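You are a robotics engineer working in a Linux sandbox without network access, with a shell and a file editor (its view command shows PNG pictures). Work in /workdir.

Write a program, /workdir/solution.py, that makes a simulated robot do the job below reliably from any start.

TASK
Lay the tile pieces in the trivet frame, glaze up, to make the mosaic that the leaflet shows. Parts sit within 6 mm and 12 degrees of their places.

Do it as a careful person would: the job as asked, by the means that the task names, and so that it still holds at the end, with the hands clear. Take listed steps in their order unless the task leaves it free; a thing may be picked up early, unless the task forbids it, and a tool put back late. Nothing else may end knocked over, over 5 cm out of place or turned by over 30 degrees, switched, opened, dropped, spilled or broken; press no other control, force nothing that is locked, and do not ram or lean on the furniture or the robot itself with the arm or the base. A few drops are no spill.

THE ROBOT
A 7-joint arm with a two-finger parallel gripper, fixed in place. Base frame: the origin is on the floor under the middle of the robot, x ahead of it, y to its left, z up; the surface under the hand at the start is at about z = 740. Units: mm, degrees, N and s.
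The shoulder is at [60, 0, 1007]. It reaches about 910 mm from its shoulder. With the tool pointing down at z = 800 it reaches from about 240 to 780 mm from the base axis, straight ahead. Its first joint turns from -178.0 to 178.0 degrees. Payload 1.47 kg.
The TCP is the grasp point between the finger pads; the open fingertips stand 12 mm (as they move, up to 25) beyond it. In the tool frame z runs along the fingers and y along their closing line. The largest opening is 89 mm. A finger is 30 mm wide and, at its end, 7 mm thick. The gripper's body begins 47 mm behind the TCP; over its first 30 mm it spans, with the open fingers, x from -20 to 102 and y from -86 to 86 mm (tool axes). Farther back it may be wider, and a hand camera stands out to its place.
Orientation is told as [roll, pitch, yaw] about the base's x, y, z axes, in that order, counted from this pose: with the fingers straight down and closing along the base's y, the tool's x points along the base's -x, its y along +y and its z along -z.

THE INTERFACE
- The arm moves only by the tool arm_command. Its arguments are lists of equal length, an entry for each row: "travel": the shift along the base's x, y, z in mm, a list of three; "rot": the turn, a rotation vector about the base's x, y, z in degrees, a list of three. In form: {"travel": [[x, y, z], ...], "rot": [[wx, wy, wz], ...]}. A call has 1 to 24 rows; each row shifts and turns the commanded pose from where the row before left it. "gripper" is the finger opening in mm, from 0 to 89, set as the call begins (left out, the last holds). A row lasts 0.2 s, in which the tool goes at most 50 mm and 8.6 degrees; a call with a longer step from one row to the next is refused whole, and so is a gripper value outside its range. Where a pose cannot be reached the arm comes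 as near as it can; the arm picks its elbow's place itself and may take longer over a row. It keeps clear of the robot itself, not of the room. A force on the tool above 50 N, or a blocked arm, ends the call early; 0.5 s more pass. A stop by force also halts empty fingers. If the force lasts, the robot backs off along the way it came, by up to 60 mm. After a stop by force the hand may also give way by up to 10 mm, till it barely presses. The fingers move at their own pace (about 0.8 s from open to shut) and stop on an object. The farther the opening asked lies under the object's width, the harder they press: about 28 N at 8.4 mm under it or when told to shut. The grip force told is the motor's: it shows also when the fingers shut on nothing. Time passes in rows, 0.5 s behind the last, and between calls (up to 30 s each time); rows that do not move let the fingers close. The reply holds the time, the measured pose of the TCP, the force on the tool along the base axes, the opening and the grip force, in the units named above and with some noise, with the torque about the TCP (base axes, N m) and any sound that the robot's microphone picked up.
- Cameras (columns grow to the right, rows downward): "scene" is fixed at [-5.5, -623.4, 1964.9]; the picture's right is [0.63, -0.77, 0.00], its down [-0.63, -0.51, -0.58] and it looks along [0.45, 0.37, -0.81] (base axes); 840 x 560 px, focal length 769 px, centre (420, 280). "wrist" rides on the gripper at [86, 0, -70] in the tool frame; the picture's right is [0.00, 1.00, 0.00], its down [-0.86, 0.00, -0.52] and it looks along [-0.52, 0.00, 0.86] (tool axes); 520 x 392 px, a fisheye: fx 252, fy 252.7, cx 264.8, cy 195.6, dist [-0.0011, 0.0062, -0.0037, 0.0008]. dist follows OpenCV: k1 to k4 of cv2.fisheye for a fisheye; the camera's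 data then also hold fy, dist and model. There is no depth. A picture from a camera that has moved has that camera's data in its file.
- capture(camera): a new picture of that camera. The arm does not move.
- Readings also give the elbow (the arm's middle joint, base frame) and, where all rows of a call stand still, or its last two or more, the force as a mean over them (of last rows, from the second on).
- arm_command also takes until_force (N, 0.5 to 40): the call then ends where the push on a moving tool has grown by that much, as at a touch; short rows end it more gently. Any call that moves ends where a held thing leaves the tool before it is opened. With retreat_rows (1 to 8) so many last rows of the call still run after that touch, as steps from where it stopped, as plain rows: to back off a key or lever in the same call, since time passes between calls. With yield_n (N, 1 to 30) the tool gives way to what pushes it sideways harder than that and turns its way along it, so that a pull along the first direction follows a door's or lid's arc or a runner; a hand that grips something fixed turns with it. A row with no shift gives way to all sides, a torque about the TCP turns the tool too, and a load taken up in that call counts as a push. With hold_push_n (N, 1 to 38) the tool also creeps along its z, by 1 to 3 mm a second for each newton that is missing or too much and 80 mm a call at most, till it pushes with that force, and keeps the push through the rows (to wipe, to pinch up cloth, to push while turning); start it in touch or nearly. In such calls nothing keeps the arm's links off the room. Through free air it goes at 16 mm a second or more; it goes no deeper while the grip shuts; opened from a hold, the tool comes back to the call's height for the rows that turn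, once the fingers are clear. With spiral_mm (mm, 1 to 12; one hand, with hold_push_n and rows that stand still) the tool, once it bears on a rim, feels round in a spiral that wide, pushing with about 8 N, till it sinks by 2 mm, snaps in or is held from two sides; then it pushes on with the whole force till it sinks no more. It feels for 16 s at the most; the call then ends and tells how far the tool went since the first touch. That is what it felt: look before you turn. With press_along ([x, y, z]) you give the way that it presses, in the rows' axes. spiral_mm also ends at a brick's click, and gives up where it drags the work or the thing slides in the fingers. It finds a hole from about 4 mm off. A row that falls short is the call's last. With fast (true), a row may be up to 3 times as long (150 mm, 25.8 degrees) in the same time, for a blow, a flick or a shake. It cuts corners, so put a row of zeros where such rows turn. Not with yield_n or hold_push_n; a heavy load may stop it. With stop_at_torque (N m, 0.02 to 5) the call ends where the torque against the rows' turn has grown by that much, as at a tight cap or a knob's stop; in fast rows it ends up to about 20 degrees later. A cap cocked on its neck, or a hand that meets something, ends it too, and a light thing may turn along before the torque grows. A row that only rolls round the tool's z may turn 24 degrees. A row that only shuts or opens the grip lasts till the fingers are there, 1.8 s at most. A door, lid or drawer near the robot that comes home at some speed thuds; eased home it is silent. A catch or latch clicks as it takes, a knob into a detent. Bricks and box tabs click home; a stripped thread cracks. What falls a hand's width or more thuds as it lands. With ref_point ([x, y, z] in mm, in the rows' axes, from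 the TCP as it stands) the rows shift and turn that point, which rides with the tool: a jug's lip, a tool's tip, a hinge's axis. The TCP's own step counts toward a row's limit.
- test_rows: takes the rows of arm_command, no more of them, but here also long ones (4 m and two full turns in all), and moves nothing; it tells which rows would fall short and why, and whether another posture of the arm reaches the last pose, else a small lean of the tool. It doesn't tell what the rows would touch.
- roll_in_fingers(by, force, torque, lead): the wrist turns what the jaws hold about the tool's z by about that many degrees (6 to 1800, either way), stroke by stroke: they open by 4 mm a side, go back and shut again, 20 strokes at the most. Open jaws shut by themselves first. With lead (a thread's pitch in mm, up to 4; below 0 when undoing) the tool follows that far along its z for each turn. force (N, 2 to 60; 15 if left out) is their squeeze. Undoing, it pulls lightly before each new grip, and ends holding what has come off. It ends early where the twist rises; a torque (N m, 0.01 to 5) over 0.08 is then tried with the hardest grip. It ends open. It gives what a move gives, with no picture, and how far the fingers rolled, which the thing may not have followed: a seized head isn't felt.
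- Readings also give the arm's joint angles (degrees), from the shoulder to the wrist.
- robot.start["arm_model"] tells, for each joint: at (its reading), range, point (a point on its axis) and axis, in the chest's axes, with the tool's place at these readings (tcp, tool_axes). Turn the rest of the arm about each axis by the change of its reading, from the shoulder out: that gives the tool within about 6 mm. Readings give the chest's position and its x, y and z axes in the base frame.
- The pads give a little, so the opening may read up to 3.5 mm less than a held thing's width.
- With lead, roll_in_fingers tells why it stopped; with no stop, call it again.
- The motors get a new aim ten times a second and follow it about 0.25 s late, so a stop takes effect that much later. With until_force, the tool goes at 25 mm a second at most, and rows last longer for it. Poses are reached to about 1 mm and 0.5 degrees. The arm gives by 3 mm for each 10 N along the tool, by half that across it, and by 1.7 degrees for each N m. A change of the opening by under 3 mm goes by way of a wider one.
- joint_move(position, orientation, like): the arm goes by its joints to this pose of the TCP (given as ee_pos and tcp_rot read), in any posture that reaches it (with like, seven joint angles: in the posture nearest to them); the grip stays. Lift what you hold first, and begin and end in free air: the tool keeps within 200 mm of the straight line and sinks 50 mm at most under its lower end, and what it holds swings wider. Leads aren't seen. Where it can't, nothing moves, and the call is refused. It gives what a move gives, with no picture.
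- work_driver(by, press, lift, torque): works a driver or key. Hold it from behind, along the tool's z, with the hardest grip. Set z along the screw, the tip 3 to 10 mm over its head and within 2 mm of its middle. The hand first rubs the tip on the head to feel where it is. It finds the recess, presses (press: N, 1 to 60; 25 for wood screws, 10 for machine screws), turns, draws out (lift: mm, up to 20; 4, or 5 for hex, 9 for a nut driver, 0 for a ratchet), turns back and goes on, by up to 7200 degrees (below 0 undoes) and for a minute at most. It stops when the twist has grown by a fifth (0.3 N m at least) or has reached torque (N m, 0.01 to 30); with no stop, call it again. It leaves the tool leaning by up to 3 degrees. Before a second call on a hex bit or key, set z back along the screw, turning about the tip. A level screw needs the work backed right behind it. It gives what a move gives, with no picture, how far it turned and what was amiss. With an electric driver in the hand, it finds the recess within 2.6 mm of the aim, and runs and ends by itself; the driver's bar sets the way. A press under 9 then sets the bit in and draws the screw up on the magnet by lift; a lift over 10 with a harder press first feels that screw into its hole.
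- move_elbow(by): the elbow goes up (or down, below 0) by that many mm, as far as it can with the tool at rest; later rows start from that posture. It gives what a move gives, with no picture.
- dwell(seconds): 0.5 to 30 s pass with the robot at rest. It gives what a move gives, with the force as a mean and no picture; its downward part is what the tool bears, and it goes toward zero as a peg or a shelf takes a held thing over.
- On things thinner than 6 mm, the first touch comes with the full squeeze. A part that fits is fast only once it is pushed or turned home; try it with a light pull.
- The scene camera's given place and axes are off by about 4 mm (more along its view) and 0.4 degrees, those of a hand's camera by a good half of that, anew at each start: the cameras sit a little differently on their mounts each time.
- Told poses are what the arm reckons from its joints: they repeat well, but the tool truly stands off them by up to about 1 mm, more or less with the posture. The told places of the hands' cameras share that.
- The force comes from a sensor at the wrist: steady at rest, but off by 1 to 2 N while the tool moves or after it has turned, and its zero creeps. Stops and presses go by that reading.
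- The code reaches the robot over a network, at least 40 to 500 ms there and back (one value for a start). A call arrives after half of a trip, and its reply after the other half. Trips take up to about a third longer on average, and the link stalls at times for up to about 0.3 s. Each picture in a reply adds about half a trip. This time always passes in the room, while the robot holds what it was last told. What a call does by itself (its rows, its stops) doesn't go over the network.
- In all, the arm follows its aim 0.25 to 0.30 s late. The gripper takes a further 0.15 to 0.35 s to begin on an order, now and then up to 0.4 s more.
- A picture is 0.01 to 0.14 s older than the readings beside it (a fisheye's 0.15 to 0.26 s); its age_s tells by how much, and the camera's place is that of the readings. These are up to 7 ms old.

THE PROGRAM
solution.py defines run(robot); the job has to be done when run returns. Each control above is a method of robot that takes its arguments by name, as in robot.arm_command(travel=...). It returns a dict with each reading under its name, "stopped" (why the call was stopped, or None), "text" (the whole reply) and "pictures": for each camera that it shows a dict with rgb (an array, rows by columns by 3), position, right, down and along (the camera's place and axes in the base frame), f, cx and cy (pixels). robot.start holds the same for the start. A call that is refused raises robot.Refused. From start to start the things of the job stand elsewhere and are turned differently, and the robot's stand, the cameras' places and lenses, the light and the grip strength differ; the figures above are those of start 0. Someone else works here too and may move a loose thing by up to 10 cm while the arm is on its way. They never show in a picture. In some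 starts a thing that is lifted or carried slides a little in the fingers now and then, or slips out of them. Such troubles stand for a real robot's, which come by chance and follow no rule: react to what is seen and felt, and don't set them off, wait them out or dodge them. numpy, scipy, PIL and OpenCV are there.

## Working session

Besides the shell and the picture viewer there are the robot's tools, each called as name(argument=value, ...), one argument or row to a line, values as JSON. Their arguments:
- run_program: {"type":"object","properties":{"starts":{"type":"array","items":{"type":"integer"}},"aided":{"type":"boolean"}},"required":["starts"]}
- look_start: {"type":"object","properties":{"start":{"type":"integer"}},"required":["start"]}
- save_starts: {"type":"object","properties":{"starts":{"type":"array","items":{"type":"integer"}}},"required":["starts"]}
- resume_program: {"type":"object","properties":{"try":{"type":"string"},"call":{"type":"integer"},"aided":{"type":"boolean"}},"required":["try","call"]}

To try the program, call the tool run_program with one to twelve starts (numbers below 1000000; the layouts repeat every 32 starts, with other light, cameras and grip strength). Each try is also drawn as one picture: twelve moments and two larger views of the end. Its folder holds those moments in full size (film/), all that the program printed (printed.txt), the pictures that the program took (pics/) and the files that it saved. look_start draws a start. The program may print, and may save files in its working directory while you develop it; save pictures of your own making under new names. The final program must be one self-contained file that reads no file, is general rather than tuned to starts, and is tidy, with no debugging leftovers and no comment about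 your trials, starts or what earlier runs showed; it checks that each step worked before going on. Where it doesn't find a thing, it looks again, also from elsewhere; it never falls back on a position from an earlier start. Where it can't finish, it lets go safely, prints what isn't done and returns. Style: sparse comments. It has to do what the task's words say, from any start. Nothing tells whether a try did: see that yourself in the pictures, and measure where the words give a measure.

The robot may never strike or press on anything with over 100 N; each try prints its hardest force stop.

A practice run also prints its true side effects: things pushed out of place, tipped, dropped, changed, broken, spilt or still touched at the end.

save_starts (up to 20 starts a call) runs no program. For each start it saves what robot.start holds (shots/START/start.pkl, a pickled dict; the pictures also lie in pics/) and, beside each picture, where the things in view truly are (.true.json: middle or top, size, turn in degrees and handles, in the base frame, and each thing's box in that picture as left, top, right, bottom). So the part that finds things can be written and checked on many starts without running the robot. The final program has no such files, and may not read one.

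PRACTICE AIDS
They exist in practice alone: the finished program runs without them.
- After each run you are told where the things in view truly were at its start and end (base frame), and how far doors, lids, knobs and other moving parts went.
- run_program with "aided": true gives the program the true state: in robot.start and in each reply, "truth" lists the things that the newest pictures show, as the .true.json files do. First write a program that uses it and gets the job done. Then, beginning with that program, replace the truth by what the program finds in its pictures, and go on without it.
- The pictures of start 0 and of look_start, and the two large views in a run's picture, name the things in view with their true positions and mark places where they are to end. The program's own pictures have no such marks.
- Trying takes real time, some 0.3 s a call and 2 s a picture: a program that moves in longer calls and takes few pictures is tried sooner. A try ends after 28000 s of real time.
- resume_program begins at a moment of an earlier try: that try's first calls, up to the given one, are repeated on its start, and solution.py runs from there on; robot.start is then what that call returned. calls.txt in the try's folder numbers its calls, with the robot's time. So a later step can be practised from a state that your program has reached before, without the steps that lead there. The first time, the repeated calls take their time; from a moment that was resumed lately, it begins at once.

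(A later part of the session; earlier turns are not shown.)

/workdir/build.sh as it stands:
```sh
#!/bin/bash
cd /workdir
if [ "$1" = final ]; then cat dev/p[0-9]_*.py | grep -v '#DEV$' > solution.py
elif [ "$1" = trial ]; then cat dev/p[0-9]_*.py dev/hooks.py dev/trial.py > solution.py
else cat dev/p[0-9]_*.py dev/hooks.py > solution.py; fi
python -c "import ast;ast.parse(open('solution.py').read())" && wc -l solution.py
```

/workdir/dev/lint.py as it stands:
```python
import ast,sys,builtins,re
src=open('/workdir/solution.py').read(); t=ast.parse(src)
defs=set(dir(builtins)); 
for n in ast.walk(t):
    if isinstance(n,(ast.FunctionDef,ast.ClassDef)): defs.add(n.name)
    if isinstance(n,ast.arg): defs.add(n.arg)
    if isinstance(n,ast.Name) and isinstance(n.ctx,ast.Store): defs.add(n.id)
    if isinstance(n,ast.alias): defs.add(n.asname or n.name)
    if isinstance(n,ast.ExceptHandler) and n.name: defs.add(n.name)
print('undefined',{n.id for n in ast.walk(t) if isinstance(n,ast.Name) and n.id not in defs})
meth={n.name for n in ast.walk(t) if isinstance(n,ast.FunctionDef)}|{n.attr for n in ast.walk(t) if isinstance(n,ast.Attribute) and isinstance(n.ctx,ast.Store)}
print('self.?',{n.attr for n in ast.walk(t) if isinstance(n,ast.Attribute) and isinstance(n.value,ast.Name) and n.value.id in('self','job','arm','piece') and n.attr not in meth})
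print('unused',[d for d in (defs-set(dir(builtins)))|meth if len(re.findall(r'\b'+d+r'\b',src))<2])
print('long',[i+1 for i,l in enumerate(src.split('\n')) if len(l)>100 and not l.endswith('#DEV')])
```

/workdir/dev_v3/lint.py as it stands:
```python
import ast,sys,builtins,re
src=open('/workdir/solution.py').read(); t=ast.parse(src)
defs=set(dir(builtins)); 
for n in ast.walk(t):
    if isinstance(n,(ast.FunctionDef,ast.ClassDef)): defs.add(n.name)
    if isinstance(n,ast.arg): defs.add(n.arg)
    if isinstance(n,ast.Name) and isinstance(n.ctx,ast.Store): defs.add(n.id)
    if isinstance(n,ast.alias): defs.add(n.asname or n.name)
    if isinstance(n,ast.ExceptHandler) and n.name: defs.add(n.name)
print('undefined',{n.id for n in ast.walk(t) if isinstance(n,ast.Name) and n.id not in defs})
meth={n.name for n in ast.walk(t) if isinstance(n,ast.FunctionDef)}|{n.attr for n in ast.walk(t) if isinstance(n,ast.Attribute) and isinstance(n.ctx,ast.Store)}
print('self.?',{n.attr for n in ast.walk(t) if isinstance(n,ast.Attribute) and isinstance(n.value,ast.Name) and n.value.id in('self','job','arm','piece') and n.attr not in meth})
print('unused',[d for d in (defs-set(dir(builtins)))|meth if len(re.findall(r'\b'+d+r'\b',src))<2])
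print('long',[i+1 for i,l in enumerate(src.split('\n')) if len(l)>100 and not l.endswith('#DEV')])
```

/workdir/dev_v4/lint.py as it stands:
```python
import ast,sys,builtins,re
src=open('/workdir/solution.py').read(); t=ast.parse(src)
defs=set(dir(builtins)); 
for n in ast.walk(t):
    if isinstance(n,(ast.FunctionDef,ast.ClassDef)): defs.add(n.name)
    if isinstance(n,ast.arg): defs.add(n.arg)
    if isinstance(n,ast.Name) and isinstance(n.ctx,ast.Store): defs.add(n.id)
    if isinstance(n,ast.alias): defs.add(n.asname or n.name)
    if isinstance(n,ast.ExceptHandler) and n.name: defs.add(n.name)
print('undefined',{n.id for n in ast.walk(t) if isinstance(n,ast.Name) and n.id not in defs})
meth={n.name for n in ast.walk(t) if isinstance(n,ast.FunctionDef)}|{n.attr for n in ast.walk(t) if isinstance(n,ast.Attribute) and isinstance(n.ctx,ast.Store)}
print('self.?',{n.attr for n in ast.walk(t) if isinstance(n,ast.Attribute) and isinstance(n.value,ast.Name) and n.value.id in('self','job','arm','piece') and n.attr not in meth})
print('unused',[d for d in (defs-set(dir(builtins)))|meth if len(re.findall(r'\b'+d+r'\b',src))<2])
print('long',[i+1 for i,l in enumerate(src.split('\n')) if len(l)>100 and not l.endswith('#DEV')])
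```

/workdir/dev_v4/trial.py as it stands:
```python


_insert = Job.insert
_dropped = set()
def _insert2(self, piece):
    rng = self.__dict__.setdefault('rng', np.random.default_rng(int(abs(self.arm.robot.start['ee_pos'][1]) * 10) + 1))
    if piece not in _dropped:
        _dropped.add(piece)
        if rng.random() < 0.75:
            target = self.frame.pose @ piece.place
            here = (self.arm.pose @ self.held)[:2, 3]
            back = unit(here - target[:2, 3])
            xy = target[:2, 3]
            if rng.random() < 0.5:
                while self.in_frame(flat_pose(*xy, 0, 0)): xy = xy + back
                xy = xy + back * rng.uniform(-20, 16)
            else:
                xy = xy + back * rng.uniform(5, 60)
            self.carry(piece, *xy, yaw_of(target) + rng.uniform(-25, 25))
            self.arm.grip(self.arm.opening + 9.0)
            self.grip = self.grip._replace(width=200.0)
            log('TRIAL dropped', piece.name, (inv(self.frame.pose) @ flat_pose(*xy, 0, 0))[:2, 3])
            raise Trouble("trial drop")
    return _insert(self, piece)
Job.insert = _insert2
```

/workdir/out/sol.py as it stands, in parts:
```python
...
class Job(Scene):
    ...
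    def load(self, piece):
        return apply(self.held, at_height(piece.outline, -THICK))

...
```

```bash
cd /workdir && sed -n 421,823p dev/p7_job.py; cat dev/hooks.py dev/trial.py dev/lib.py
```

```text
                gap = other.solid(there).gap(at_height(points, FLOOR + THICK / 2)).min(1)
                wanted, weight = (3.2, 0.3) if other.seat is None else (2.4, 1.0)
                cost += weight * np.maximum(wanted - gap, 0.0) ** 2
        for seat in bumps:
            dx, dy = seat[:2, 3] - piece.place[:2, 3]
            cost += 20.0 * (np.hypot(x - dx, y - dy) < 1.1)
        k = cost.argmin()
        return piece.place @ flat_pose(x[k], y[k], 0.0, yaw[k])

    def release_height(self, piece, tool):
        """How far above its seat the piece is let go, so that the fingers touch nothing."""
        around = self.solids(piece) + self.frame.walls()
        lifts = np.arange(0.5, 9.1, 0.2)
        stances = np.array([raised(stance_of(tool), dz) for dz in lifts])
        free = np.minimum(*(finger_room(stances, self.arm.opening + more, around)
                            for more in (0.0, 9.0))) > 0.9
        return lifts[free.argmax()] if free.any() else lifts[-1]

    def holding_at(self, piece, x, y, yaw, clear):
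        """The stance, leaning as it does now, that holds the piece there, clear of the table."""
        now = self.arm.pose @ self.held
        tool = flat_pose(x, y, 0.0, yaw) @ inv(levelled(now, 0.0)) @ self.arm.pose
        low = np.vstack([self.load(piece), finger_points([self.arm.opening], TIPS)[0]])
        return raised(stance_of(tool), self.table + clear - apply(tool, low)[:, 2].min())

    def load(self, piece):
        return apply(self.held, at_height(piece.outline, -THICK))

    # ------------------------------------------------------------ handling

    def approach(self, piece):
        """Hovers over the piece; tells whether it lies as thought, so that a grip can be had."""
        hover = self.grip
        self.travel(raised(hover.stance, HOVER), hover.opening)
        view = self.arm.look()
        fit = piece.fit([view], piece.pose, FLAT, WIDE, self.state_at(piece.pose))
        log('  hover', hover.stance, hover.width, hover.fine, hover.grips.flaw[hover.index], 'fit', fit.score, fit.good, apart(fit.pose, piece.pose))  #DEV
        self.review(view, piece)
        if not fit.good:
            hover.grips.blame(hover.index)
            self.doubt(piece)
            self.spot([view])
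            return False
        piece.pose = fit.pose
        self.grip = self.choose_grip(piece)
        return self.grip is not None and np.abs(self.grip.stance - hover.stance).max() < 9.0

    def pick(self, piece):
        arm, grip = self.arm, self.grip
        stopped = (arm.go(raised(grip.stance, HOVER - 8.0), gripper=float(grip.opening))
                   or arm.go(raised(grip.stance, 11.0), mm=5.0, until_force=7.0)
                   or arm.go(grip.stance, mm=2.5, until_force=6.0, rest=1))
        if stopped:
            raise Trouble("the fingers met something")
        log('  there', arm.stance - grip.stance)  #DEV
        arm.grip(grip.width - 11.0)
        log('  grip', arm.opening - grip.width, arm.state['grip_force'], arm.stance - grip.stance, arm.state['ft_force'])  #DEV
        if arm.opening < grip.width - 8.0:
            raise Trouble("the fingers shut on nothing")
        self.held, self.origin = inv(arm.pose) @ piece.pose, piece.pose
        unless(arm.rise(CARRY, mm=10.0, rest=2))
        return self.measure_held(piece, arm.look(), WIDE)

    def measure_held(self, piece, view, spans):
        """Measures how the piece sits in the fingers; tells whether it is still near level."""
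        if not self.holds():
            raise Trouble("it slipped out")
        guess = view.tool @ self.held
        pivot = flat_pose(*guess[:3, 3], self.arm.stance[3])
        fit = piece.fit([view], guess, CLAMPED, spans, "held", pivot)
        if fit.score < 0.88:
            starts = [pivot @ step_pose(np.array([0, 0, -drop, 0, pitch, yaw])) @ inv(pivot) @ guess
                      for drop, pitch, yaw in SLIDES]
            other = best_fit(piece.fit([view], T, CLAMPED, WIDE, "held", pivot) for T in starts)
            if other.score < 0.8:
                other = piece.fit([view], other.pose, FREE, WIDE, "held")
            if other.merit > fit.merit + 0.07:
                fit = other
        d = inv(pivot) @ fit.pose @ inv(guess) @ pivot  #DEV
        log('  held', fit.score, fit.merit, d[:3, 3], Rotation.from_matrix(d[:3, :3]).as_rotvec(degrees=True), 'slope', slope_of(fit.pose))  #DEV
        if fit.good:
            self.held = inv(view.tool) @ fit.pose
        piece.pose = view.tool @ self.held
        return fit.good and slope_of(piece.pose) < 7.0

    def carry(self, piece, x, y, yaw):
        clear = max(apply(self.arm.pose, self.load(piece))[:, 2].min() - self.table, CARRY)
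        self.travel(self.holding_at(piece, x, y, yaw, clear), load=self.load(piece), rest=0)

    def let_go(self, widen=9.0):
        self.arm.grip(self.arm.opening + widen)
        self.held = None
        self.arm.rise(25.0, mm=10.0, rest=2)

    def put_down(self, piece, x, y, yaw):
        self.carry(piece, x, y, yaw)
        self.arm.go(self.holding_at(piece, x, y, yaw, 6.0), mm=5.0, until_force=6.0)
        stopped = self.arm.go(self.holding_at(piece, x, y, yaw, 0.5), mm=1.5, until_force=4.0)
        log('  aside', x, y, stopped, self.arm.state['ft_force'])  #DEV
        piece.pose = levelled(self.arm.pose @ self.held, self.table + THICK)
        self.let_go(14.0)

    def set_aside(self, piece):
        """Puts the held piece down on the table where a good grip on it can be had."""
        now, placing = self.arm.pose @ self.held, self.place_cost(piece)
        here, options = self.arm.stance, []
        for radius in (70.0, 55.0, 42.0):
            spots = self.bare_spots(now[:2, 3], radius, piece)
            for xy in [*spots[:120:10], *spots[120::max(len(spots) // 16, 1)]]:
                for roll in (0, 35, -35, 70, -70, 95, -95, 125, -125):
                    yaw = yaw_of(now) + azimuth(xy) - roll - here[3]
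                    down = self.holding_at(piece, *xy, yaw, 0.5)
                    cost = stance_cost(self.room, down[None], self.arm.opening + 14.0, [], HOVER)[0]
                    if np.isfinite(cost) and self.room.route(
                            here, raised(down, CARRY), self.arm.opening, here[2], self.load(piece)):
                        again = self.pick_cost(piece, self.grips(piece),
                                               flat_pose(*xy, self.table + THICK, yaw)) + placing
                        options.append((cost + min(again.min(), 99.0)
                                        + np.linalg.norm(xy - now[:2, 3]) / 60.0, *xy, yaw))
            if options and min(options)[0] < 20.0:
                break
        if not options:
            raise Trouble("there is no room to set it down")
        self.put_down(piece, *min(options)[1:])

    def insert(self, piece):
        """Lowers the held piece into its place and lets go; False if it is still held."""
        arm, bumps = self.arm, []
        target = self.frame.pose @ self.best_seat(piece)
        self.carry(piece, *target[:2, 3], yaw_of(target))
        while True:
            seat = self.best_seat(piece, bumps[1:])
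            over = self.frame.pose @ flat_pose(0, 0, THICK + 6.0, 0) @ seat @ inv(self.held)
            unless(arm.shift(over, mm=5.0, until_force=6.0, rest=2))
            view = arm.look()
            if not self.measure_held(piece, view, NEAR):
                return False
            if not self.track_frame(view, [piece.solid(piece.pose, 1.0)]):
                self.put_down(piece, *self.origin[:2, 3], yaw_of(self.origin))
                self.refind_frame()
                return True
            tool = self.frame.pose @ seat @ inv(self.held)
            lift = self.release_height(piece, tool)
            stopped = arm.shift(flat_pose(0, 0, THICK + 2.5, 0) @ tool, mm=2.0, until_force=6.0)
            log('  over', arm.pose[:3, 3] - tool[:3, 3], yaw_of(arm.pose @ inv(tool)))  #DEV
            if not stopped and mismatch(piece, arm.pose @ self.held, tool @ self.held) > 2.5:
                raise Trouble("the arm fell short")
            stopped = stopped or arm.shift(flat_pose(0, 0, lift, 0) @ tool, mm=1.2, until_force=3.5)
            log('  down', (inv(piece.place) @ seat)[:2, 3], yaw_of(seat), 'lift', lift, (stopped or '')[:30], arm.pose[:3, 3] - tool[:3, 3], yaw_of(arm.pose @ inv(tool)), arm.state['ft_force'])  #DEV
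            if not self.holds():
                raise Trouble("it slipped out")
            if not stopped or arm.pose[2, 3] - tool[2, 3] < max(lift + 1.0, 3.0) or len(bumps) > 3:
                break
            bumps.append(seat)
        piece.pose = self.frame.pose @ seat
        self.let_go()
        self.examine(piece, piece.pose, 135.0, arm.look())
        return True

    def turn_over(self, piece):
        """Swings the held piece past upright and lets it tip onto its back, close to the table."""
        arm, here = self.arm, self.arm.stance
        wide = min(arm.opening + 24.0, MAX_OPENING)
        spots = self.bare_spots(here[:2], 50.0, piece)[::3]
        if not len(spots):
            return False
        stances = np.array([stance((*xy, self.table + 57.0), roll, OVERTURNED)
                            for xy in spots for roll in range(-60, 61, 30)])
        around = self.solids(piece) + [self.frame.solid()]
        cost = stance_cost(self.room, stances, wide, around, HOVER)
        cost += np.linalg.norm(stances[:, :2] - here[:2], axis=1) / 60.0
        if not np.isfinite(cost.min()):
            return False
        low = stances[cost.argmin()]
        unless(arm.rise(self.table + 115.0 - here[2], mm=15.0))
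        self.travel(raised(low, HOVER), load=self.load(piece), rest=0)
        arm.go(raised(low, -23.0), mm=4.0, until_force=4.0)
        log('  overturn', low, arm.state['stopped'], arm.stance - low, arm.state['joint angles'], slope_of(arm.pose @ self.held), apply(arm.pose, self.load(piece))[:, 2].min() - self.table)  #DEV
        piece.pose = levelled(arm.pose @ self.held, self.table + THICK)
        self.held = None
        arm.grip(wide)
        arm.rise(HOVER + 20.0, mm=10.0)
        piece.lie(False)
        self.doubt(piece)
        return True

    def holds(self):
        return self.held is not None and self.arm.opening > self.grip.width - 8.0

    def slide(self, piece, target):
        """Presses on the piece with both fingertips and slides it to that pose."""
        arm, pose = self.arm, piece.pose
        stances = leaning_stances(pose[:3, 3])
        sides = normals_of(piece.outline)
        across = np.abs(direction(stances[:, 3] + 90.0 - yaw_of(pose)) @ sides.T) + 1e-6
        span = (((sides * piece.outline).sum(1) - 4.0) / across).min(1)
        openings = np.clip(2.0 * span - 14.0, 0.0, 45.0) * (slope_of(pose) < 1.0)
        stances = by_tips(stances, openings)
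        sunk = -piece.solid(pose).gap(on_tool(stances, finger_points(openings, TIPS))).min(1)
        stances[:, 2] += sunk
        cost = stance_cost(self.room, stances, openings, self.solids(piece), HOVER)
        cost += 0.2 * stances[:, 4] - 0.2 * openings + 2.0 * sunk
        if not np.isfinite(cost.min()):
            raise Trouble("it is out of reach")
        touch = stances[cost.argmin()]
        self.travel(raised(touch, 45.0), openings[cost.argmin()])
        touched = (arm.go(raised(touch, 7.0), mm=5.0, until_force=4.0)
                   or arm.go(raised(touch, -5.0), mm=1.0, until_force=3.0))
        shift, turn = target[:2, 3] - pose[:2, 3], wrap(yaw_of(target) - yaw_of(pose))
        log('  slide', piece.name, shift, turn, touch, openings[cost.argmin()], bool(touched), arm.stance - touch, arm.state['ft_force'])  #DEV
        if touched:
            middle = flat_pose(*pose[:3, 3], 0.0)
            steps = [(0.0, -0.9), (0.0, -1.8)] + [(f, -1.8) for f in np.linspace(0, 1, 15)]
            steps += [(1.0, dz) for dz in (-1.8, -1.8, 0.0, 2.0, 4.0)]
            arm.follow([middle @ flat_pose(*f * shift, dz, f * turn) @ inv(middle) @ arm.pose
                        for f, dz in steps])
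            log('  slid', arm.stance - touch)  #DEV
            piece.pose = levelled(target, pose[2, 3])
        self.see_result(piece)

    def push(self, piece, target):
        """Nudges the raised side of a sloping piece toward that pose, so that it drops flat."""
        ring = at_height(along_outline(piece.outline, 4.0), 0.0)
        edge = apply(piece.pose, ring)
        moves, inward = (apply(target, ring) - edge)[:, :2], unit((piece.pose[:3, 3] - edge)[:, :2])
        k = ((moves * inward).sum(1) + 0.6 * edge[:, 2]).argmax()
        way = unit(inward[k] + 0.4 * unit(moves[k]))
        levels = self.table + 1.5 + np.array([RIM, FLOOR + THICK])
        self.shove(piece, edge[k, :2], levels, way, np.clip(moves[k] @ way + 0.7, 2.5, 15.0))

    def topple(self, piece):
        """Tips over a piece that stands on edge, onto its back unless the frame is in the way."""
        ring = apply(piece.pose, at_height(along_outline(piece.outline, 3.0), -THICK / 2))
        level = ring[:, 2].max() - 7.0
        top = ring[ring[:, 2] > level, :2].mean(0)
        way = unit(piece.pose[:2, 2]) * (1.0 if piece.face_down else -1.0)
        if self.in_frame(flat_pose(*(top + 30.0 * way), 0.0, 0.0)):
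            way = -way
        self.shove(piece, top, np.array([level]), way, 24.0)

    def shove(self, piece, xy, levels, way, length):
        """Pushes the piece that way with the shut fingertips, at the first level that serves."""
        arm, solid, way = self.arm, piece.solid(piece.pose), np.r_[way, 0.0, 0.0, 0.0]
        stances = np.vstack([by_tips(leaning_stances([*xy, z]), 0.0) for z in levels])
        cost = 0.2 * stances[:, 4] + np.repeat(0.6 * levels, len(stances) // len(levels))
        for _ in range(50):
            inside = finger_room(stances, 0.0, [solid]) < 0.0
            stances[inside] -= 0.5 * way
            cost[inside] += 0.5
        around = self.solids(piece) + self.frame.walls()
        for along in (-4.0, length):
            cost += stance_cost(self.room, stances + along * way, 0.0, around, HOVER)
        if not np.isfinite(cost.min()):
            raise Trouble("it is out of reach")
        start = stances[cost.argmin()] - 4.0 * way
        self.travel(raised(start, 45.0), 0.0)
        unless(arm.go(raised(start, 10.0), mm=5.0, until_force=4.0))
        touched = arm.go(raised(start, -2.2), mm=1.0, until_force=2.5)
        log('  push', piece.name, xy, way[:2], length, start, bool(touched), arm.stance - start, arm.state['ft_force'])  #DEV
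        if not touched or arm.stance[2] < start[2] + 1.0:
            arm.rise(2.0)
            arm.shift(flat_pose(*(4.0 + length) * way[:3], 0.0) @ arm.pose, mm=1.5, until_force=4.0)
            log('  pushed', bool(arm.state['stopped']), arm.stance - start, arm.state['ft_force'])  #DEV
            arm.shift(flat_pose(*-1.5 * way[:3], 0.0) @ arm.pose)
        self.see_result(piece)

    def see_result(self, piece):
        self.arm.rise(26.0, mm=10.0)
        self.arm.grip(MAX_OPENING)
        self.examine(piece, piece.pose, 135.0, self.arm.look())

    def in_the_way(self, piece):
        """The laid neighbour that narrows the piece's place too much, if there is one."""
        ring = at_height(along_outline(piece.outline, 3.0), -THICK / 2)
        ring = apply(self.best_seat(piece), ring)
        gaps = {p: p.solid(p.seat).gap(ring).min() for p in self.laid()}
        log('  gaps', sorted(gaps.values())[:3])  #DEV
        if min(gaps.values(), default=9.0) > 1.2:
            return None
        astray = {p: mismatch(p, p.seat, p.place) - 0.7 * self.slides[p]
                  for p, gap in gaps.items() if gap < 1.8}
        worst = max(astray, key=astray.get)
        return worst if astray[worst] > 1.0 else None

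    def toward_room(self, piece):
        """A pose a little nearer to free room, for a piece that cannot be gripped where it is."""
        here = piece.pose[:2, 3]
        if slope_of(piece.pose) > 3.0:
            return flat_pose(*(here + 6.0 * unit(piece.pose[:2, 2])), 0.0, yaw_of(piece.pose))
        if self.in_frame(piece.pose, -4.0):
            empty = [p.place[:3, 3] for p in self.pieces if p.seat is None]
            spots = apply(self.frame.pose, np.mean(empty, axis=0))[None, :2]
        else:
            spots = self.bare_spots(here, 50.0, piece)
        if not len(spots):
            raise Trouble("there is no way to grip it")
        return flat_pose(*(here + 22.0 * unit(spots[0] - here)), 0.0, yaw_of(piece.pose))

    def step(self, piece):
        """Does the next thing that brings the piece nearer to lying in its place."""
        self.arm.tidy_posture()
        if piece in self.unsure:
            return self.search(piece)
        self.touched = True
        shift, turn = apart(piece.pose, self.frame.pose @ piece.place)
        slope, low = slope_of(piece.pose), piece.corners(piece.pose)[:, 2].min() - self.table
        if slope > 60.0:
            return self.topple(piece)
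        neighbour = None if piece.face_down else self.in_the_way(piece)
        if neighbour is not None:
            self.slides[neighbour] += 1
            return self.slide(neighbour, self.frame.pose @ neighbour.place)
        near = shift < 20.0 and turn < 25.0 and slope < 25.0 and not piece.face_down
        nudge = near and low < FLOOR + THICK + 3.0 and self.slides[piece] < 3
        self.grip = None if nudge else self.choose_grip(piece)
        if self.grip is None:
            self.slides[piece] += 1
            target = self.frame.pose @ self.best_seat(piece) if near else self.toward_room(piece)
            return (self.push if slope > 3.0 else self.slide)(piece, target)
        if self.approach(piece):
            self.slides[piece] = 0
            finish = self.turn_over if piece.face_down else self.insert
            if not (self.pick(piece) and self.grip.fine and finish(piece)):
                self.set_aside(piece)

    def recover(self, piece):
        """Leaves the hand empty and above the table, the piece put down if it is still held."""
        if self.grip is not None:
            self.grip.grips.blame(self.grip.index)
        if self.holds():
            try:
                self.arm.rise(10.0)
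                self.set_aside(piece)
            except Trouble:
                if self.holds():
                    self.arm.rise(self.table - self.arm.pose[2, 3], mm=3.0, until_force=4.0)
        if self.held is not None:
            piece.pose = levelled(self.arm.pose @ self.held, self.table + THICK)
        if self.holds():
            self.let_go(14.0)
        elif self.arm.pose[2, 3] < self.table + 70.0:
            self.arm.rise(30.0, mm=10.0)
        self.held = None
        self.doubt(piece)

    def lay_all(self):
        """Always works on the first piece, in the leaflet's order, that does not lie right."""
        while todo := [p for p in self.pieces if p.seat is None and self.tries[p] < TRIES]:
            piece, self.grip = todo[0], None
            self.tries[piece] += 1
            log(piece.name, self.arm.state['time'])  #DEV
            try:
                self.step(piece)
            except Trouble as trouble:
                log('  TROUBLE', trouble)  #DEV
                self.amiss[piece] = str(trouble)
                self.tries[piece] += 6 * (self.amiss[piece] == "it is not in sight")
                self.recover(piece)

    def withdraw(self):
        self.arm.tidy_posture()
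        try:
            self.travel(stance((450.0, 0.0, self.table + 220.0), 0.0, 0.0), MAX_OPENING)
        except Trouble:
            self.arm.rise(60.0, mm=10.0, until_force=8.0)


def attempt(action, times):
    """Repeats the action until it goes through; returns what was amiss if it never does."""
    amiss = None
    for _ in range(times):
        try:
            return action()
        except Trouble as trouble:
            log('  TROUBLE', trouble)  #DEV
            amiss = str(trouble)
    return amiss


def run(robot):
    job = Job(robot)
    amiss = attempt(job.get_bearings, 3)
    if amiss:
        print(f"Not done: no piece is laid, as {amiss}.")
        job.withdraw()
        dump(job)  #DEV
        return
    if 'trial' in globals(): trial(job)  #DEV
    job.lay_all()
    for _ in range(3):
        job.touched = False
        amiss = attempt(job.check, 2)
        job.lay_all()
        if not job.touched:
            break
    job.withdraw()
    if amiss:
        print(f"Not done: the last look at the mosaic ({amiss}).")
    for piece in job.pieces:
        if piece.seat is None:
            print(f"Not done: the {piece.name} ({job.amiss.get(piece, 'it does not sit right')}).")
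    print(f"{len(job.laid())} of {len(job.pieces)} pieces lie in their places.")
    dump(job)  #DEV


import pickle as _pk

_LOG = []; _VIEWS = []
def _fmt(a):
    if isinstance(a, (float, np.floating)): return '%.2f' % a
    if isinstance(a, (list, tuple, np.ndarray)): return '[' + ' '.join(_fmt(b) for b in a) + ']'
    return str(a)
def log(*a):
    line = ' '.join(_fmt(x) for x in a)
    _LOG.append(line)
    open('log.txt', 'a').write(line + '\n')
_look = Arm.look
def _look2(self):
    r = self.robot.capture(camera="wrist"); p = r["pictures"]["wrist"]
    _VIEWS.append((len(_LOG), p, self.state, self.mount.copy(), r.get('truth')))
    open('log.txt', 'a').write('    #view %d\n' % (len(_VIEWS) - 1))
    return View(p, self.mount, self.camera_to_tool, self.opening)
Arm.look = _look2
def dump(job):
    _pk.dump(dict(start=job.arm.robot.start, views=_VIEWS, log=_LOG, frame=job.frame.pose, table=job.table,
                  seats={p.name: p.seat for p in job.pieces}), open('log.pkl', 'wb'))
    print('time', job.arm.state['time'], 'views', len(_VIEWS), 'troubles', sum('TROUBLE' in l for l in _LOG))


def trial(job):
    global OVERTURNED
    def lay(n):
        for p in job.pieces[n:]: job.tries[p] += 1000
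        job.lay_all()
        for p in job.pieces[n:]: job.tries[p] -= 1000
    odd = int(abs(job.arm.robot.start['ee_pos'][1]) * 10) % 2
    for k, p in enumerate(job.pieces):
        edge = (k + odd) % 3 == 2
        OVERTURNED = -26.0 if edge else -48.0
        p.faces.reverse(); p.lie(True); job.known_grips.clear()
        log('TRIAL upset', p.name, 'edge' if edge else 'flip')
        grip = job.arm.grip
        def grip2(w):
            if edge and job.arm.stance[4] < -20 and w > job.arm.opening + 15: job.arm.rise(-25.0, mm=2.0, until_force=2.5)
            return grip(w)
        job.arm.grip = grip2
        for _ in range(8):
            if not p.face_down: break
            job.grip = None
            try: job.step(p)
            except Trouble as t: log('  TROUBLE in trial', t); job.recover(p)
        del job.arm.grip
        p.faces.reverse(); p.lie(False); job.known_grips.clear(); OVERTURNED = -48.0
        log('TRIAL done')
        lay(k + 1)
import pickle,sys,glob,json,re
import numpy as np, cv2
def load(parts='p'):
    src=''.join(open(f).read() for f in sorted(glob.glob((__import__('os').environ.get('SRC','/workdir/dev'))+'/p[0-9]_*.py')))
    g={'__name__':'sol'}; open('/workdir/out/sol.py','w').write(src); exec(compile(src,'/workdir/out/sol.py','exec'),g); return g
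globals().update({k:v for k,v in load().items() if not k.startswith('__')})
class FakeRobot:
    def __init__(s,start): s.start=start
def survey_log(s,run='007'):
    st,log=pickle.load(open(f'/workdir/runs/{run}_start{s}/log.pkl','rb')); arm=Arm(FakeRobot(st))
    return st,arm,[(n,View(p,arm.mount,arm.camera_to_tool,r['grip_width'])) for n,p,r in log]
TRUTH_ORDER=['small red','small white','small yellow','small blue','small green','small orange','small teal','large orange','large green','large blue','large yellow','large red','large teal','large white']
def true_tiles(s,pieces,T=None):
    if T is None: T=json.load(open(f'/workdir/shots/{s}/pics/000_scene.true.json'))['things']
    T=[t for t in T if 'tile' in t['name']]; o={}
    for n,t in zip(TRUTH_ORDER,T):
        p=[p for p in pieces if p.name.startswith(n)][0]; b=(p.outline.min(0)+p.outline.max(0))/2
        o[p.name]=flat_pose(*t['centre'][:2],t['centre'][2]+5,t['yaw'])@flat_pose(-b[0],-b[1],0,0)
    return o
def draw_marks(v,marks,T,k=3,im=None):
    if im is None: im=cv2.resize(v.rgb.astype(np.uint8),None,fx=k,fy=k,interpolation=cv2.INTER_CUBIC)
    for m in marks:
        if not len(m.points): continue
        for a,b in zip(v.project(apply(T,m.points))[m.found],(m.centres+m.normals*m.shifts[:,None])[m.found]):
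            cv2.circle(im,tuple(((a+.5)*k).astype(int)),1,(255,0,255),-1); cv2.circle(im,tuple(((b+.5)*k).astype(int)),1,(0,255,0),-1)
    return im
class Run:
    def __init__(s,folder):
        s.folder=sorted(glob.glob(f'/workdir/runs/{folder}*'))[0]; s.d=pickle.load(open(s.folder+'/log.pkl','rb')); s.arm=Arm(FakeRobot(s.d['start'])); s.log=s.d['log']
    def view(s,k):
        n,p,st,mount,truth=s.d['views'][k][:5]; v=View(p,getattr(s,'mount',mount),s.arm.camera_to_tool,st['grip_width']); v.state=st; v.truth=truth; v.line=s.log[n] if n<len(s.log) else ''; return v
    def __len__(s): return len(s.d['views'])
def sheet(ims,cols,path='/workdir/out/a.png',labels=None):
    ims=[np.ascontiguousarray(i.astype(np.uint8)) for i in ims]
    for i,l in zip(ims,labels or []): cv2.putText(i,str(l),(4,16),0,.55,(255,255,0),1)
    while len(ims)%cols: ims.append(np.zeros_like(ims[0]))
    cv2.imwrite(path,np.vstack([np.hstack(ims[i:i+cols]) for i in range(0,len(ims),cols)])[...,::-1])
P={p.name[:-6]:p for p in [Piece(*m) for m in MOSAIC]}
def truth_pose(v,piece,near=None):
    """truth entry of this piece (by size) in the view's truth list"""
    size=piece.outline.max(0)-piece.outline.min(0); b=(piece.outline.min(0)+piece.outline.max(0))/2
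    c=[t for t in v.truth or [] if 'tile' in t['name'] and t['name'][:5]==piece.name[:5]]
    c=[t for t in c if np.abs(np.array(t['size'][:2])-size).max()<1.4]
    if not c: return None
    t=min(c,key=lambda t:np.abs(np.array(t['size'][:2])-size).sum())
    return flat_pose(*t['centre'][:2],t['centre'][2]+5,t['yaw'])@flat_pose(-b[0],-b[1],0,0)
def crop(v,piece,T,marks=(),k=4,half=62):
    im=draw_marks(v,marks,T,k); c=((v.project(T[:3,3][None])[0])*k).astype(int)
    im=cv2.copyMakeBorder(im,half*k,half*k,half*k,half*k,0)
    return im[c[1]:c[1]+2*half*k,c[0]:c[0]+2*half*k]
def rebuild(r,n=7):
    """Job with the room and pieces as after the survey of a logged run"""
    G=Job.__init__.__globals__; G['log']=lambda *a:None
    job=Job(FakeRobot(r.d['start'])); views=[r.view(k) for k in range(n)]
    job.find_frame(views); job.spot(views)
    job.room.chart(views, job.frame, [job.frame.solid(5.0)] + job.solids(grow=4.0))
    return job
class Kin:
    """a robot that follows perfectly"""
    class Refused(Exception): pass
    def __init__(s,start): s.start=start; s.state=dict(start); s.path=[]
    def put(s,st,w):
        T=stance_pose(st); s.state=dict(s.state,ee_pos=T[:3,3],tcp_rot=Rotation.from_matrix(T[:3,:3]@np.diag([-1.,1,-1])).as_euler('xyz',degrees=True),grip_width=w,stopped=None)
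        s.state['joint angles']=[0,0,0,0,0,50,azimuth(st)-st[3]]; s.path.append(st); return s.state
    def arm_command(s,travel,rot,gripper=None,**k):
        a=Arm.__new__(Arm)
        for t,r in zip(travel,rot):
            a.state=s.state; T=a.pose; old=a.stance; T[:3,:3]=Rotation.from_rotvec(r,degrees=True).as_matrix()@T[:3,:3]; T[:3,3]+=t
            st=stance_of(T); st[3]=old[3]+wrap(st[3]-old[3]); s.put(st,s.state['grip_width'] if gripper is None else gripper)
        return s.state
def kin_job(r):
    job=rebuild(r); job.arm.robot=Kin(r.d['start']); return job
def chart_image(job,views):
    L=top_view(views,740); im=np.nan_to_num(np.stack([middle_layer(L[...,i]) for i in range(3)],-1))*130
    room=job.room; im[room.others]=im[room.others]*.5+(127,0,127); im[room.levels[1]==0]=im[room.levels[1]==0]*.5+(127,0,0)
    if room.leaflet is not None:
        m=room.leaflet.gap(at_height(CELLS,741.))<0; im[m]=im[m]*.6+(0,100,0)
    return np.clip(im,0,255)[::-1,::-1]
```

View /workdir/start0/pics/000_scene.png

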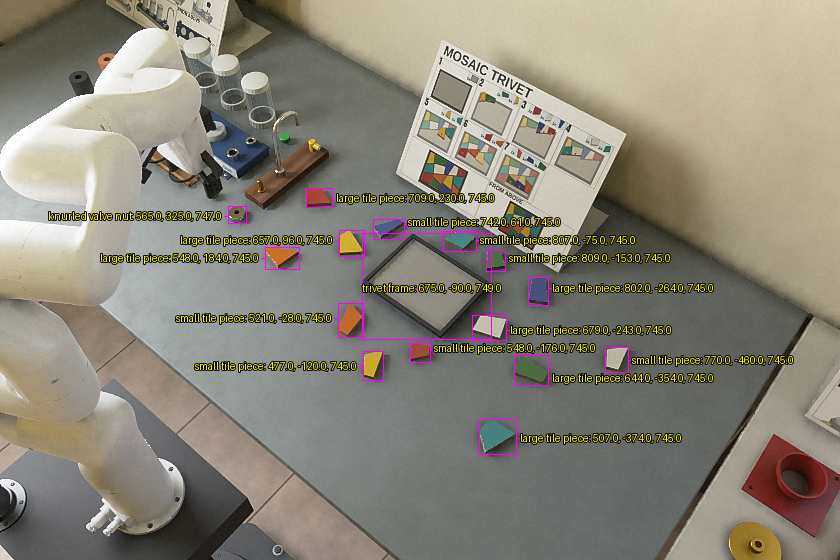

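```bash
cd /workdir && ./build.sh && python dev/lint.py; cp -r dev dev_v5; python - <<'E'
import json,glob
for s in range(32):
    f=f'/workdir/shots/{s}/pics/000_scene.true.json'
    try: T=json.load(open(f))['things']
    except Exception as e: continue
    for t in T:
        if 'frame' in t['name']: print(s,t['name'],t['centre'],t['yaw'],t['size'])
E
```

```text
1951 solution.py
undefined {'trial'}
self.? set()
unused ['_look']
long [1949, 1951]
0 trivet frame [675.0, -90.0, 749.0] -90.0 [196.0, 156.0, 17.0]
1 trivet frame [550.0, 61.0, 749.0] -71.0 [196.0, 156.0, 17.0]
2 trivet frame [625.0, -40.0, 749.0] -90.0 [196.0, 156.0, 17.0]
3 trivet frame [587.0, -73.0, 749.0] -178.0 [196.0, 156.0, 17.0]
4 trivet frame [611.0, -53.0, 749.0] -88.0 [196.0, 156.0, 17.0]
5 trivet frame [608.0, -231.0, 749.0] -84.0 [196.0, 156.0, 17.0]
6 trivet frame [756.0, -20.0, 749.0] 173.0 [196.0, 156.0, 17.0]
7 trivet frame [482.0, -12.0, 749.0] 11.0 [196.0, 156.0, 17.0]
8 trivet frame [625.0, 60.0, 749.0] -90.0 [196.0, 156.0, 17.0]
9 trivet frame [643.0, 51.0, 749.0] -89.0 [196.0, 156.0, 17.0]
10 trivet frame [681.0, 33.0, 749.0] -102.0 [196.0, 156.0, 17.0]
11 trivet frame [649.0, -33.0, 749.0] 3.0 [196.0, 156.0, 17.0]
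12 trivet frame [629.0, 151.0, 749.0] -92.0 [196.0, 156.0, 17.0]
13 trivet frame [628.0, 64.0, 749.0] -92.0 [196.0, 156.0, 17.0]
14 trivet frame [544.0, -38.0, 749.0] -94.0 [196.0, 156.0, 17.0]
15 trivet frame [597.0, 28.0, 749.0] -91.0 [196.0, 156.0, 17.0]
16 trivet frame [614.0, 30.0, 749.0] -92.0 [196.0, 156.0, 17.0]
17 trivet frame [675.0, 110.0, 749.0] -90.0 [196.0, 156.0, 17.0]
18 trivet frame [605.0, 75.0, 749.0] -86.0 [196.0, 156.0, 17.0]
19 trivet frame [721.0, -34.0, 749.0] -163.0 [196.0, 156.0, 17.0]
```

run_program(
  starts=[9,10,11,13,16,5],
  aided=true,
)

```text
start 9: the program ran to its end; ended at 434 s after 299 calls; force stops 0; side effects: none; picture: runs/020_start9/film.png
truly, at the start (base frame, mm): trivet frame middle [643.0, 51.0, 749.0], turned -89.0 degrees; small tile piece middle [645.0, -87.0, 745.0], turned 103.0 degrees; small tile piece middle [458.0, -155.0, 745.0], turned -140.0 degrees; small tile piece middle [600.0, -271.0, 745.0], turned -127.0 degrees; small tile piece middle [686.0, 369.0, 745.0], turned -129.0 degrees; small tile piece middle [501.0, -57.0, 745.0], turned -102.0 degrees; small tile piece middle [455.0, 436.0, 745.0], turned 13.0 degrees; small tile piece middle [777.0, 31.0, 745.0], turned -119.0 degrees; large tile piece middle [592.0, 264.0, 745.0], turned -151.0 degrees; large tile piece middle [538.0, -172.0, 745.0], turned 74.0 degrees; large tile piece middle [746.0, -220.0, 745.0], turned -39.0 degrees; large tile piece middle [462.0, 247.0, 745.0], turned -50.0 degrees; large tile piece middle [581.0, 361.0, 745.0], turned -92.0 degrees; large tile piece middle [468.0, 83.0, 745.0], turned 152.0 degrees; large tile piece middle [721.0, -122.0, 745.0], turned -87.0 degrees
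truly, at the end (base frame, mm): trivet frame middle [643.0, 51.0, 749.0], turned -89.0 degrees; small tile piece middle [695.0, -20.0, 757.0], turned -90.0 degrees; small tile piece middle [686.0, 16.0, 757.0], turned -90.0 degrees; small tile piece middle [679.0, 125.0, 757.0], turned -91.0 degrees; small tile piece middle [682.0, 41.0, 757.0], turned -86.0 degrees; small tile piece middle [593.0, 68.0, 757.0], turned -88.0 degrees; small tile piece middle [607.0, -20.0, 757.0], turned -88.0 degrees; small tile piece middle [637.0, 117.0, 757.0], turned -90.0 degrees; large tile piece middle [627.0, 65.0, 757.0], turned -88.0 degrees; large tile piece middle [693.0, 88.0, 757.0], turned -90.0 degrees; large tile piece middle [594.0, 16.0, 757.0], turned -89.0 degrees; large tile piece middle [636.0, 18.0, 757.0], turned -88.0 degrees; large tile piece middle [599.0, 116.0, 757.0], turned -88.0 degrees; large tile piece middle [658.0, -16.0, 757.0], turned -89.0 degrees; large tile piece middle [658.0, 79.0, 757.0], turned -90.0 degrees
14 of 14 pieces lie in their places.
time 433.6 views 85 troubles 1

start 10: the program ran to its end; ended at 478 s after 300 calls; force stops 0; side effects: none; picture: runs/020_start10/film.png
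truly, at the start (base frame, mm): trivet frame middle [681.0, 33.0, 749.0], turned -102.0 degrees; small tile piece middle [722.0, 335.0, 745.0], turned 105.0 degrees; small tile piece middle [713.0, -313.0, 745.0], turned -105.0 degrees; small tile piece middle [416.0, -80.0, 745.0], turned -150.0 degrees; small tile piece middle [551.0, 233.0, 745.0], turned 42.0 degrees; small tile piece middle [399.0, 43.0, 745.0], turned 48.0 degrees; small tile piece middle [491.0, 350.0, 745.0], turned -39.0 degrees; small tile piece middle [496.0, 18.0, 745.0], turned -140.0 degrees; large tile piece middle [590.0, 316.0, 745.0], turned -78.0 degrees; large tile piece middle [607.0, -160.0, 745.0], turned -2.0 degrees; large tile piece middle [718.0, -166.0, 745.0], turned -178.0 degrees; large tile piece middle [423.0, 238.0, 745.0], turned 70.0 degrees; large tile piece middle [542.0, 144.0, 745.0], turned 87.0 degrees; large tile piece middle [496.0, -178.0, 745.0], turned 83.0 degrees; large tile piece middle [453.0, -262.0, 745.0], turned -94.0 degrees; knurled valve nut middle [515.0, 425.0, 747.0], turned -90.0 degrees
truly, at the end (base frame, mm): trivet frame middle [681.0, 33.0, 749.0], turned -102.0 degrees; small tile piece middle [718.0, -47.0, 757.0], turned -101.0 degrees; small tile piece middle [714.0, -11.0, 757.0], turned -102.0 degrees; small tile piece middle [734.0, 97.0, 757.0], turned -101.0 degrees; small tile piece middle [716.0, 15.0, 757.0], turned -102.0 degrees; small tile piece middle [638.0, 61.0, 757.0], turned -101.0 degrees; small tile piece middle [629.0, -26.0, 757.0], turned -101.0 degrees; small tile piece middle [691.0, 101.0, 757.0], turned -102.0 degrees; large tile piece middle [669.0, 49.0, 757.0], turned -102.0 degrees; large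 tile piece middle [737.0, 58.0, 757.0], turned -103.0 degrees; large tile piece middle [626.0, 12.0, 757.0], turned -100.0 degrees; large tile piece middle [667.0, 2.0, 757.0], turned -101.0 degrees; large tile piece middle [653.0, 107.0, 757.0], turned -100.0 degrees; large tile piece middle [680.0, -33.0, 757.0], turned -102.0 degrees; large tile piece middle [701.0, 58.0, 757.0], turned -101.0 degrees
14 of 14 pieces lie in their places.
time 477.5 views 84 troubles 0

start 11: the program ran to its end; ended at 551 s after 318 calls; force stops 0; side effects: none; picture: runs/020_start11/film.png
truly, at the start (base frame, mm): trivet frame middle [649.0, -33.0, 749.0], turned 3.0 degrees; small tile piece middle [530.0, 318.0, 745.0], turned 157.0 degrees; small tile piece middle [361.0, -133.0, 745.0], turned -90.0 degrees; small tile piece middle [862.0, -251.0, 745.0], turned -24.0 degrees; small tile piece middle [572.0, 154.0, 745.0], turned 150.0 degrees; small tile piece middle [708.0, -363.0, 745.0], turned 55.0 degrees; small tile piece middle [603.0, 258.0, 745.0], turned 102.0 degrees; small tile piece middle [491.0, 42.0, 745.0], turned 156.0 degrees; large tile piece middle [462.0, 309.0, 745.0], turned -88.0 degrees; large tile piece middle [573.0, -175.0, 745.0], turned -145.0 degrees; large tile piece middle [746.0, -202.0, 745.0], turned 94.0 degrees; large tile piece middle [751.0, 277.0, 745.0], turned 27.0 degrees; large tile piece middle [716.0, 185.0, 745.0], turned -13.0 degrees; large tile piece middle [542.0, -308.0, 745.0], turned 167.0 degrees; large tile piece middle [481.0, -135.0, 745.0], turned 62.0 degrees; knurled valve nut middle [515.0, 425.0, 747.0], turned -90.0 degrees
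truly, at the end (base frame, mm): trivet frame middle [649.0, -33.0, 749.0], turned 3.0 degrees; small tile piece middle [581.0, -87.0, 757.0], turned -177.0 degrees; small tile piece middle [615.0, -78.0, 757.0], turned -178.0 degrees; small tile piece middle [724.0, -69.0, 757.0], turned 180.0 degrees; small tile piece middle [641.0, -72.0, 757.0], turned -177.0 degrees; small tile piece middle [667.0, 17.0, 757.0], turned -176.0 degrees; small tile piece middle [578.0, -1.0, 757.0], turned -175.0 degrees; small tile piece middle [716.0, -26.0, 757.0], turned -177.0 degrees; large tile piece middle [661.0, -16.0, 757.0], turned -177.0 degrees; large tile piece middle [688.0, -82.0, 757.0], turned -177.0 degrees; large tile piece middle [614.0, 15.0, 757.0], turned -177.0 degrees; large tile piece middle [617.0, -27.0, 757.0], turned -177.0 degrees; large tile piece middle [713.0, 11.0, 757.0], turned -178.0 degrees; large tile piece middle [584.0, -51.0, 757.0], turned -177.0 degrees; large tile piece middle [678.0, -46.0, 757.0], turned -176.0 degrees
14 of 14 pieces lie in their places.
time 551.3 views 88 troubles 1

start 13: the program ran to its end; ended at 545 s after 340 calls; force stops 0; side effects: none; picture: runs/020_start13/film.png
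truly, at the start (base frame, mm): trivet frame middle [628.0, 64.0, 749.0], turned -92.0 degrees; small tile piece middle [586.0, 228.0, 745.0], turned 84.0 degrees; small tile piece middle [771.0, -32.0, 745.0], turned 103.0 degrees; small tile piece middle [705.0, -103.0, 745.0], turned 135.0 degrees; small tile piece middle [484.0, 222.0, 745.0], turned 57.0 degrees; small tile piece middle [501.0, 74.0, 745.0], turned -72.0 degrees; small tile piece middle [507.0, 380.0, 745.0], turned -177.0 degrees; small tile piece middle [853.0, 324.0, 745.0], turned -99.0 degrees; large tile piece middle [341.0, 365.0, 745.0], turned 78.0 degrees; large tile piece middle [656.0, -348.0, 745.0], turned 38.0 degrees; large tile piece middle [748.0, -187.0, 745.0], turned 71.0 degrees; large tile piece middle [736.0, 342.0, 745.0], turned 17.0 degrees; large tile piece middle [691.0, 215.0, 745.0], turned -146.0 degrees; large tile piece middle [457.0, -19.0, 745.0], turned -40.0 degrees; large tile piece middle [367.0, -46.0, 745.0], turned -154.0 degrees; knurled valve nut middle [515.0, 475.0, 747.0], turned -90.0 degrees
truly, at the end (base frame, mm): trivet frame middle [628.0, 64.0, 749.0], turned -92.0 degrees; small tile piece middle [676.0, -10.0, 757.0], turned -92.0 degrees; small tile piece middle [667.0, 25.0, 757.0], turned -93.0 degrees; small tile piece middle [671.0, 135.0, 757.0], turned -91.0 degrees; small tile piece middle [667.0, 52.0, 757.0], turned -92.0 degrees; small tile piece middle [582.0, 84.0, 757.0], turned -90.0 degrees; small tile piece middle [587.0, -5.0, 757.0], turned -92.0 degrees; small tile piece middle [628.0, 130.0, 757.0], turned -92.0 degrees; large tile piece middle [615.0, 78.0, 757.0], turned -91.0 degrees; large tile piece middle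 [679.0, 98.0, 757.0], turned -93.0 degrees; large tile piece middle [577.0, 34.0, 757.0], turned -90.0 degrees; large tile piece middle [619.0, 31.0, 757.0], turned -91.0 degrees; large tile piece middle [589.0, 131.0, 757.0], turned -91.0 degrees; large tile piece middle [638.0, -3.0, 757.0], turned -91.0 degrees; large tile piece middle [644.0, 91.0, 757.0], turned -93.0 degrees
14 of 14 pieces lie in their places.
time 544.5 views 90 troubles 1

start 16: the program ran to its end; ended at 459 s after 288 calls; force stops 0; side effects: none; picture: runs/020_start16/film.png
truly, at the start (base frame, mm): trivet frame middle [614.0, 30.0, 749.0], turned -92.0 degrees; small tile piece middle [755.0, 211.0, 745.0], turned -166.0 degrees; small tile piece middle [657.0, -180.0, 745.0], turned 79.0 degrees; small tile piece middle [451.0, 149.0, 745.0], turned 61.0 degrees; small tile piece middle [768.0, 76.0, 745.0], turned 178.0 degrees; small tile piece middle [773.0, -36.0, 745.0], turned -96.0 degrees; small tile piece middle [470.0, 298.0, 745.0], turned -11.0 degrees; small tile piece middle [560.0, 276.0, 745.0], turned -119.0 degrees; large tile piece middle [575.0, 357.0, 745.0], turned 85.0 degrees; large tile piece middle [464.0, -87.0, 745.0], turned -122.0 degrees; large tile piece middle [745.0, -160.0, 745.0], turned 51.0 degrees; large tile piece middle [661.0, 384.0, 745.0], turned 120.0 degrees; large tile piece middle [738.0, 283.0, 745.0], turned -171.0 degrees; large tile piece middle [419.0, 53.0, 745.0], turned -135.0 degrees; large tile piece middle [556.0, -181.0, 745.0], turned 91.0 degrees
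truly, at the end (base frame, mm): trivet frame middle [614.0, 30.0, 749.0], turned -92.0 degrees; small tile piece middle [662.0, -41.0, 757.0], turned -92.0 degrees; small tile piece middle [654.0, -7.0, 757.0], turned -93.0 degrees; small tile piece middle [657.0, 102.0, 757.0], turned -93.0 degrees; small tile piece middle [652.0, 19.0, 757.0], turned -93.0 degrees; small tile piece middle [566.0, 50.0, 757.0], turned -94.0 degrees; small tile piece middle [574.0, -37.0, 757.0], turned -90.0 degrees; small tile piece middle [612.0, 99.0, 757.0], turned -93.0 degrees; large tile piece middle [599.0, 43.0, 757.0], turned -92.0 degrees; large tile piece middle [666.0, 64.0, 757.0], turned -92.0 degrees; large tile piece middle [562.0, 0.0, 757.0], turned -91.0 degrees; large tile piece middle [606.0, -2.0, 757.0], turned -92.0 degrees; large tile piece middle [575.0, 96.0, 757.0], turned -91.0 degrees; large tile piece middle [624.0, -37.0, 757.0], turned -92.0 degrees; large tile piece middle [629.0, 58.0, 757.0], turned -92.0 degrees
14 of 14 pieces lie in their places.
time 458.5 views 82 troubles 0

start 5: the program ran to its end; ended at 564 s after 334 calls; force stops 0; side effects: none; picture: runs/020_start5/film.png
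truly, at the start (base frame, mm): trivet frame middle [608.0, -231.0, 749.0], turned -84.0 degrees; small tile piece middle [737.0, -243.0, 745.0], turned 78.0 degrees; small tile piece middle [446.0, -245.0, 745.0], turned -134.0 degrees; small tile piece middle [471.0, -366.0, 745.0], turned -1.0 degrees; small tile piece middle [803.0, 81.0, 745.0], turned -170.0 degrees; small tile piece middle [355.0, -305.0, 745.0], turned -102.0 degrees; small tile piece middle [722.0, -55.0, 745.0], turned -99.0 degrees; small tile piece middle [462.0, -113.0, 745.0], turned -178.0 degrees; large tile piece middle [764.0, -150.0, 745.0], turned 118.0 degrees; large tile piece middle [581.0, -464.0, 745.0], turned 172.0 degrees; large tile piece middle [761.0, -390.0, 745.0], turned 126.0 degrees; large tile piece middle [582.0, 37.0, 745.0], turned 156.0 degrees; large tile piece middle [681.0, 42.0, 745.0], turned -173.0 degrees; large tile piece middle [738.0, -512.0, 745.0], turned 11.0 degrees; large tile piece middle [428.0, -501.0, 745.0], turned 0.0 degrees; spout middle [677.0, 175.0, 826.0], turned 0.0 degrees
truly, at the end (base frame, mm): trivet frame middle [608.0, -231.0, 749.0], turned -84.0 degrees; small tile piece middle [667.0, -298.0, 757.0], turned -84.0 degrees; small tile piece middle [653.0, -263.0, 757.0], turned -84.0 degrees; small tile piece middle [638.0, -154.0, 757.0], turned -85.0 degrees; small tile piece middle [648.0, -238.0, 757.0], turned -85.0 degrees; small tile piece middle [558.0, -218.0, 757.0], turned -83.0 degrees; small tile piece middle [578.0, -305.0, 757.0], turned -84.0 degrees; small tile piece middle [597.0, -165.0, 757.0], turned -85.0 degrees; large tile piece middle [591.0, -220.0, 757.0], turned -83.0 degrees; large tile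 piece middle [654.0, -190.0, 757.0], turned -84.0 degrees; large tile piece middle [561.0, -270.0, 757.0], turned -85.0 degrees; large tile piece middle [604.0, -264.0, 757.0], turned -84.0 degrees; large tile piece middle [560.0, -170.0, 757.0], turned -83.0 degrees; large tile piece middle [629.0, -295.0, 757.0], turned -84.0 degrees; large tile piece middle [619.0, -202.0, 757.0], turned -83.0 degrees; knurled valve nut middle [515.0, 175.0, 747.0], turned -90.0 degrees
14 of 14 pieces lie in their places.
time 564.0 views 90 troubles 0
```

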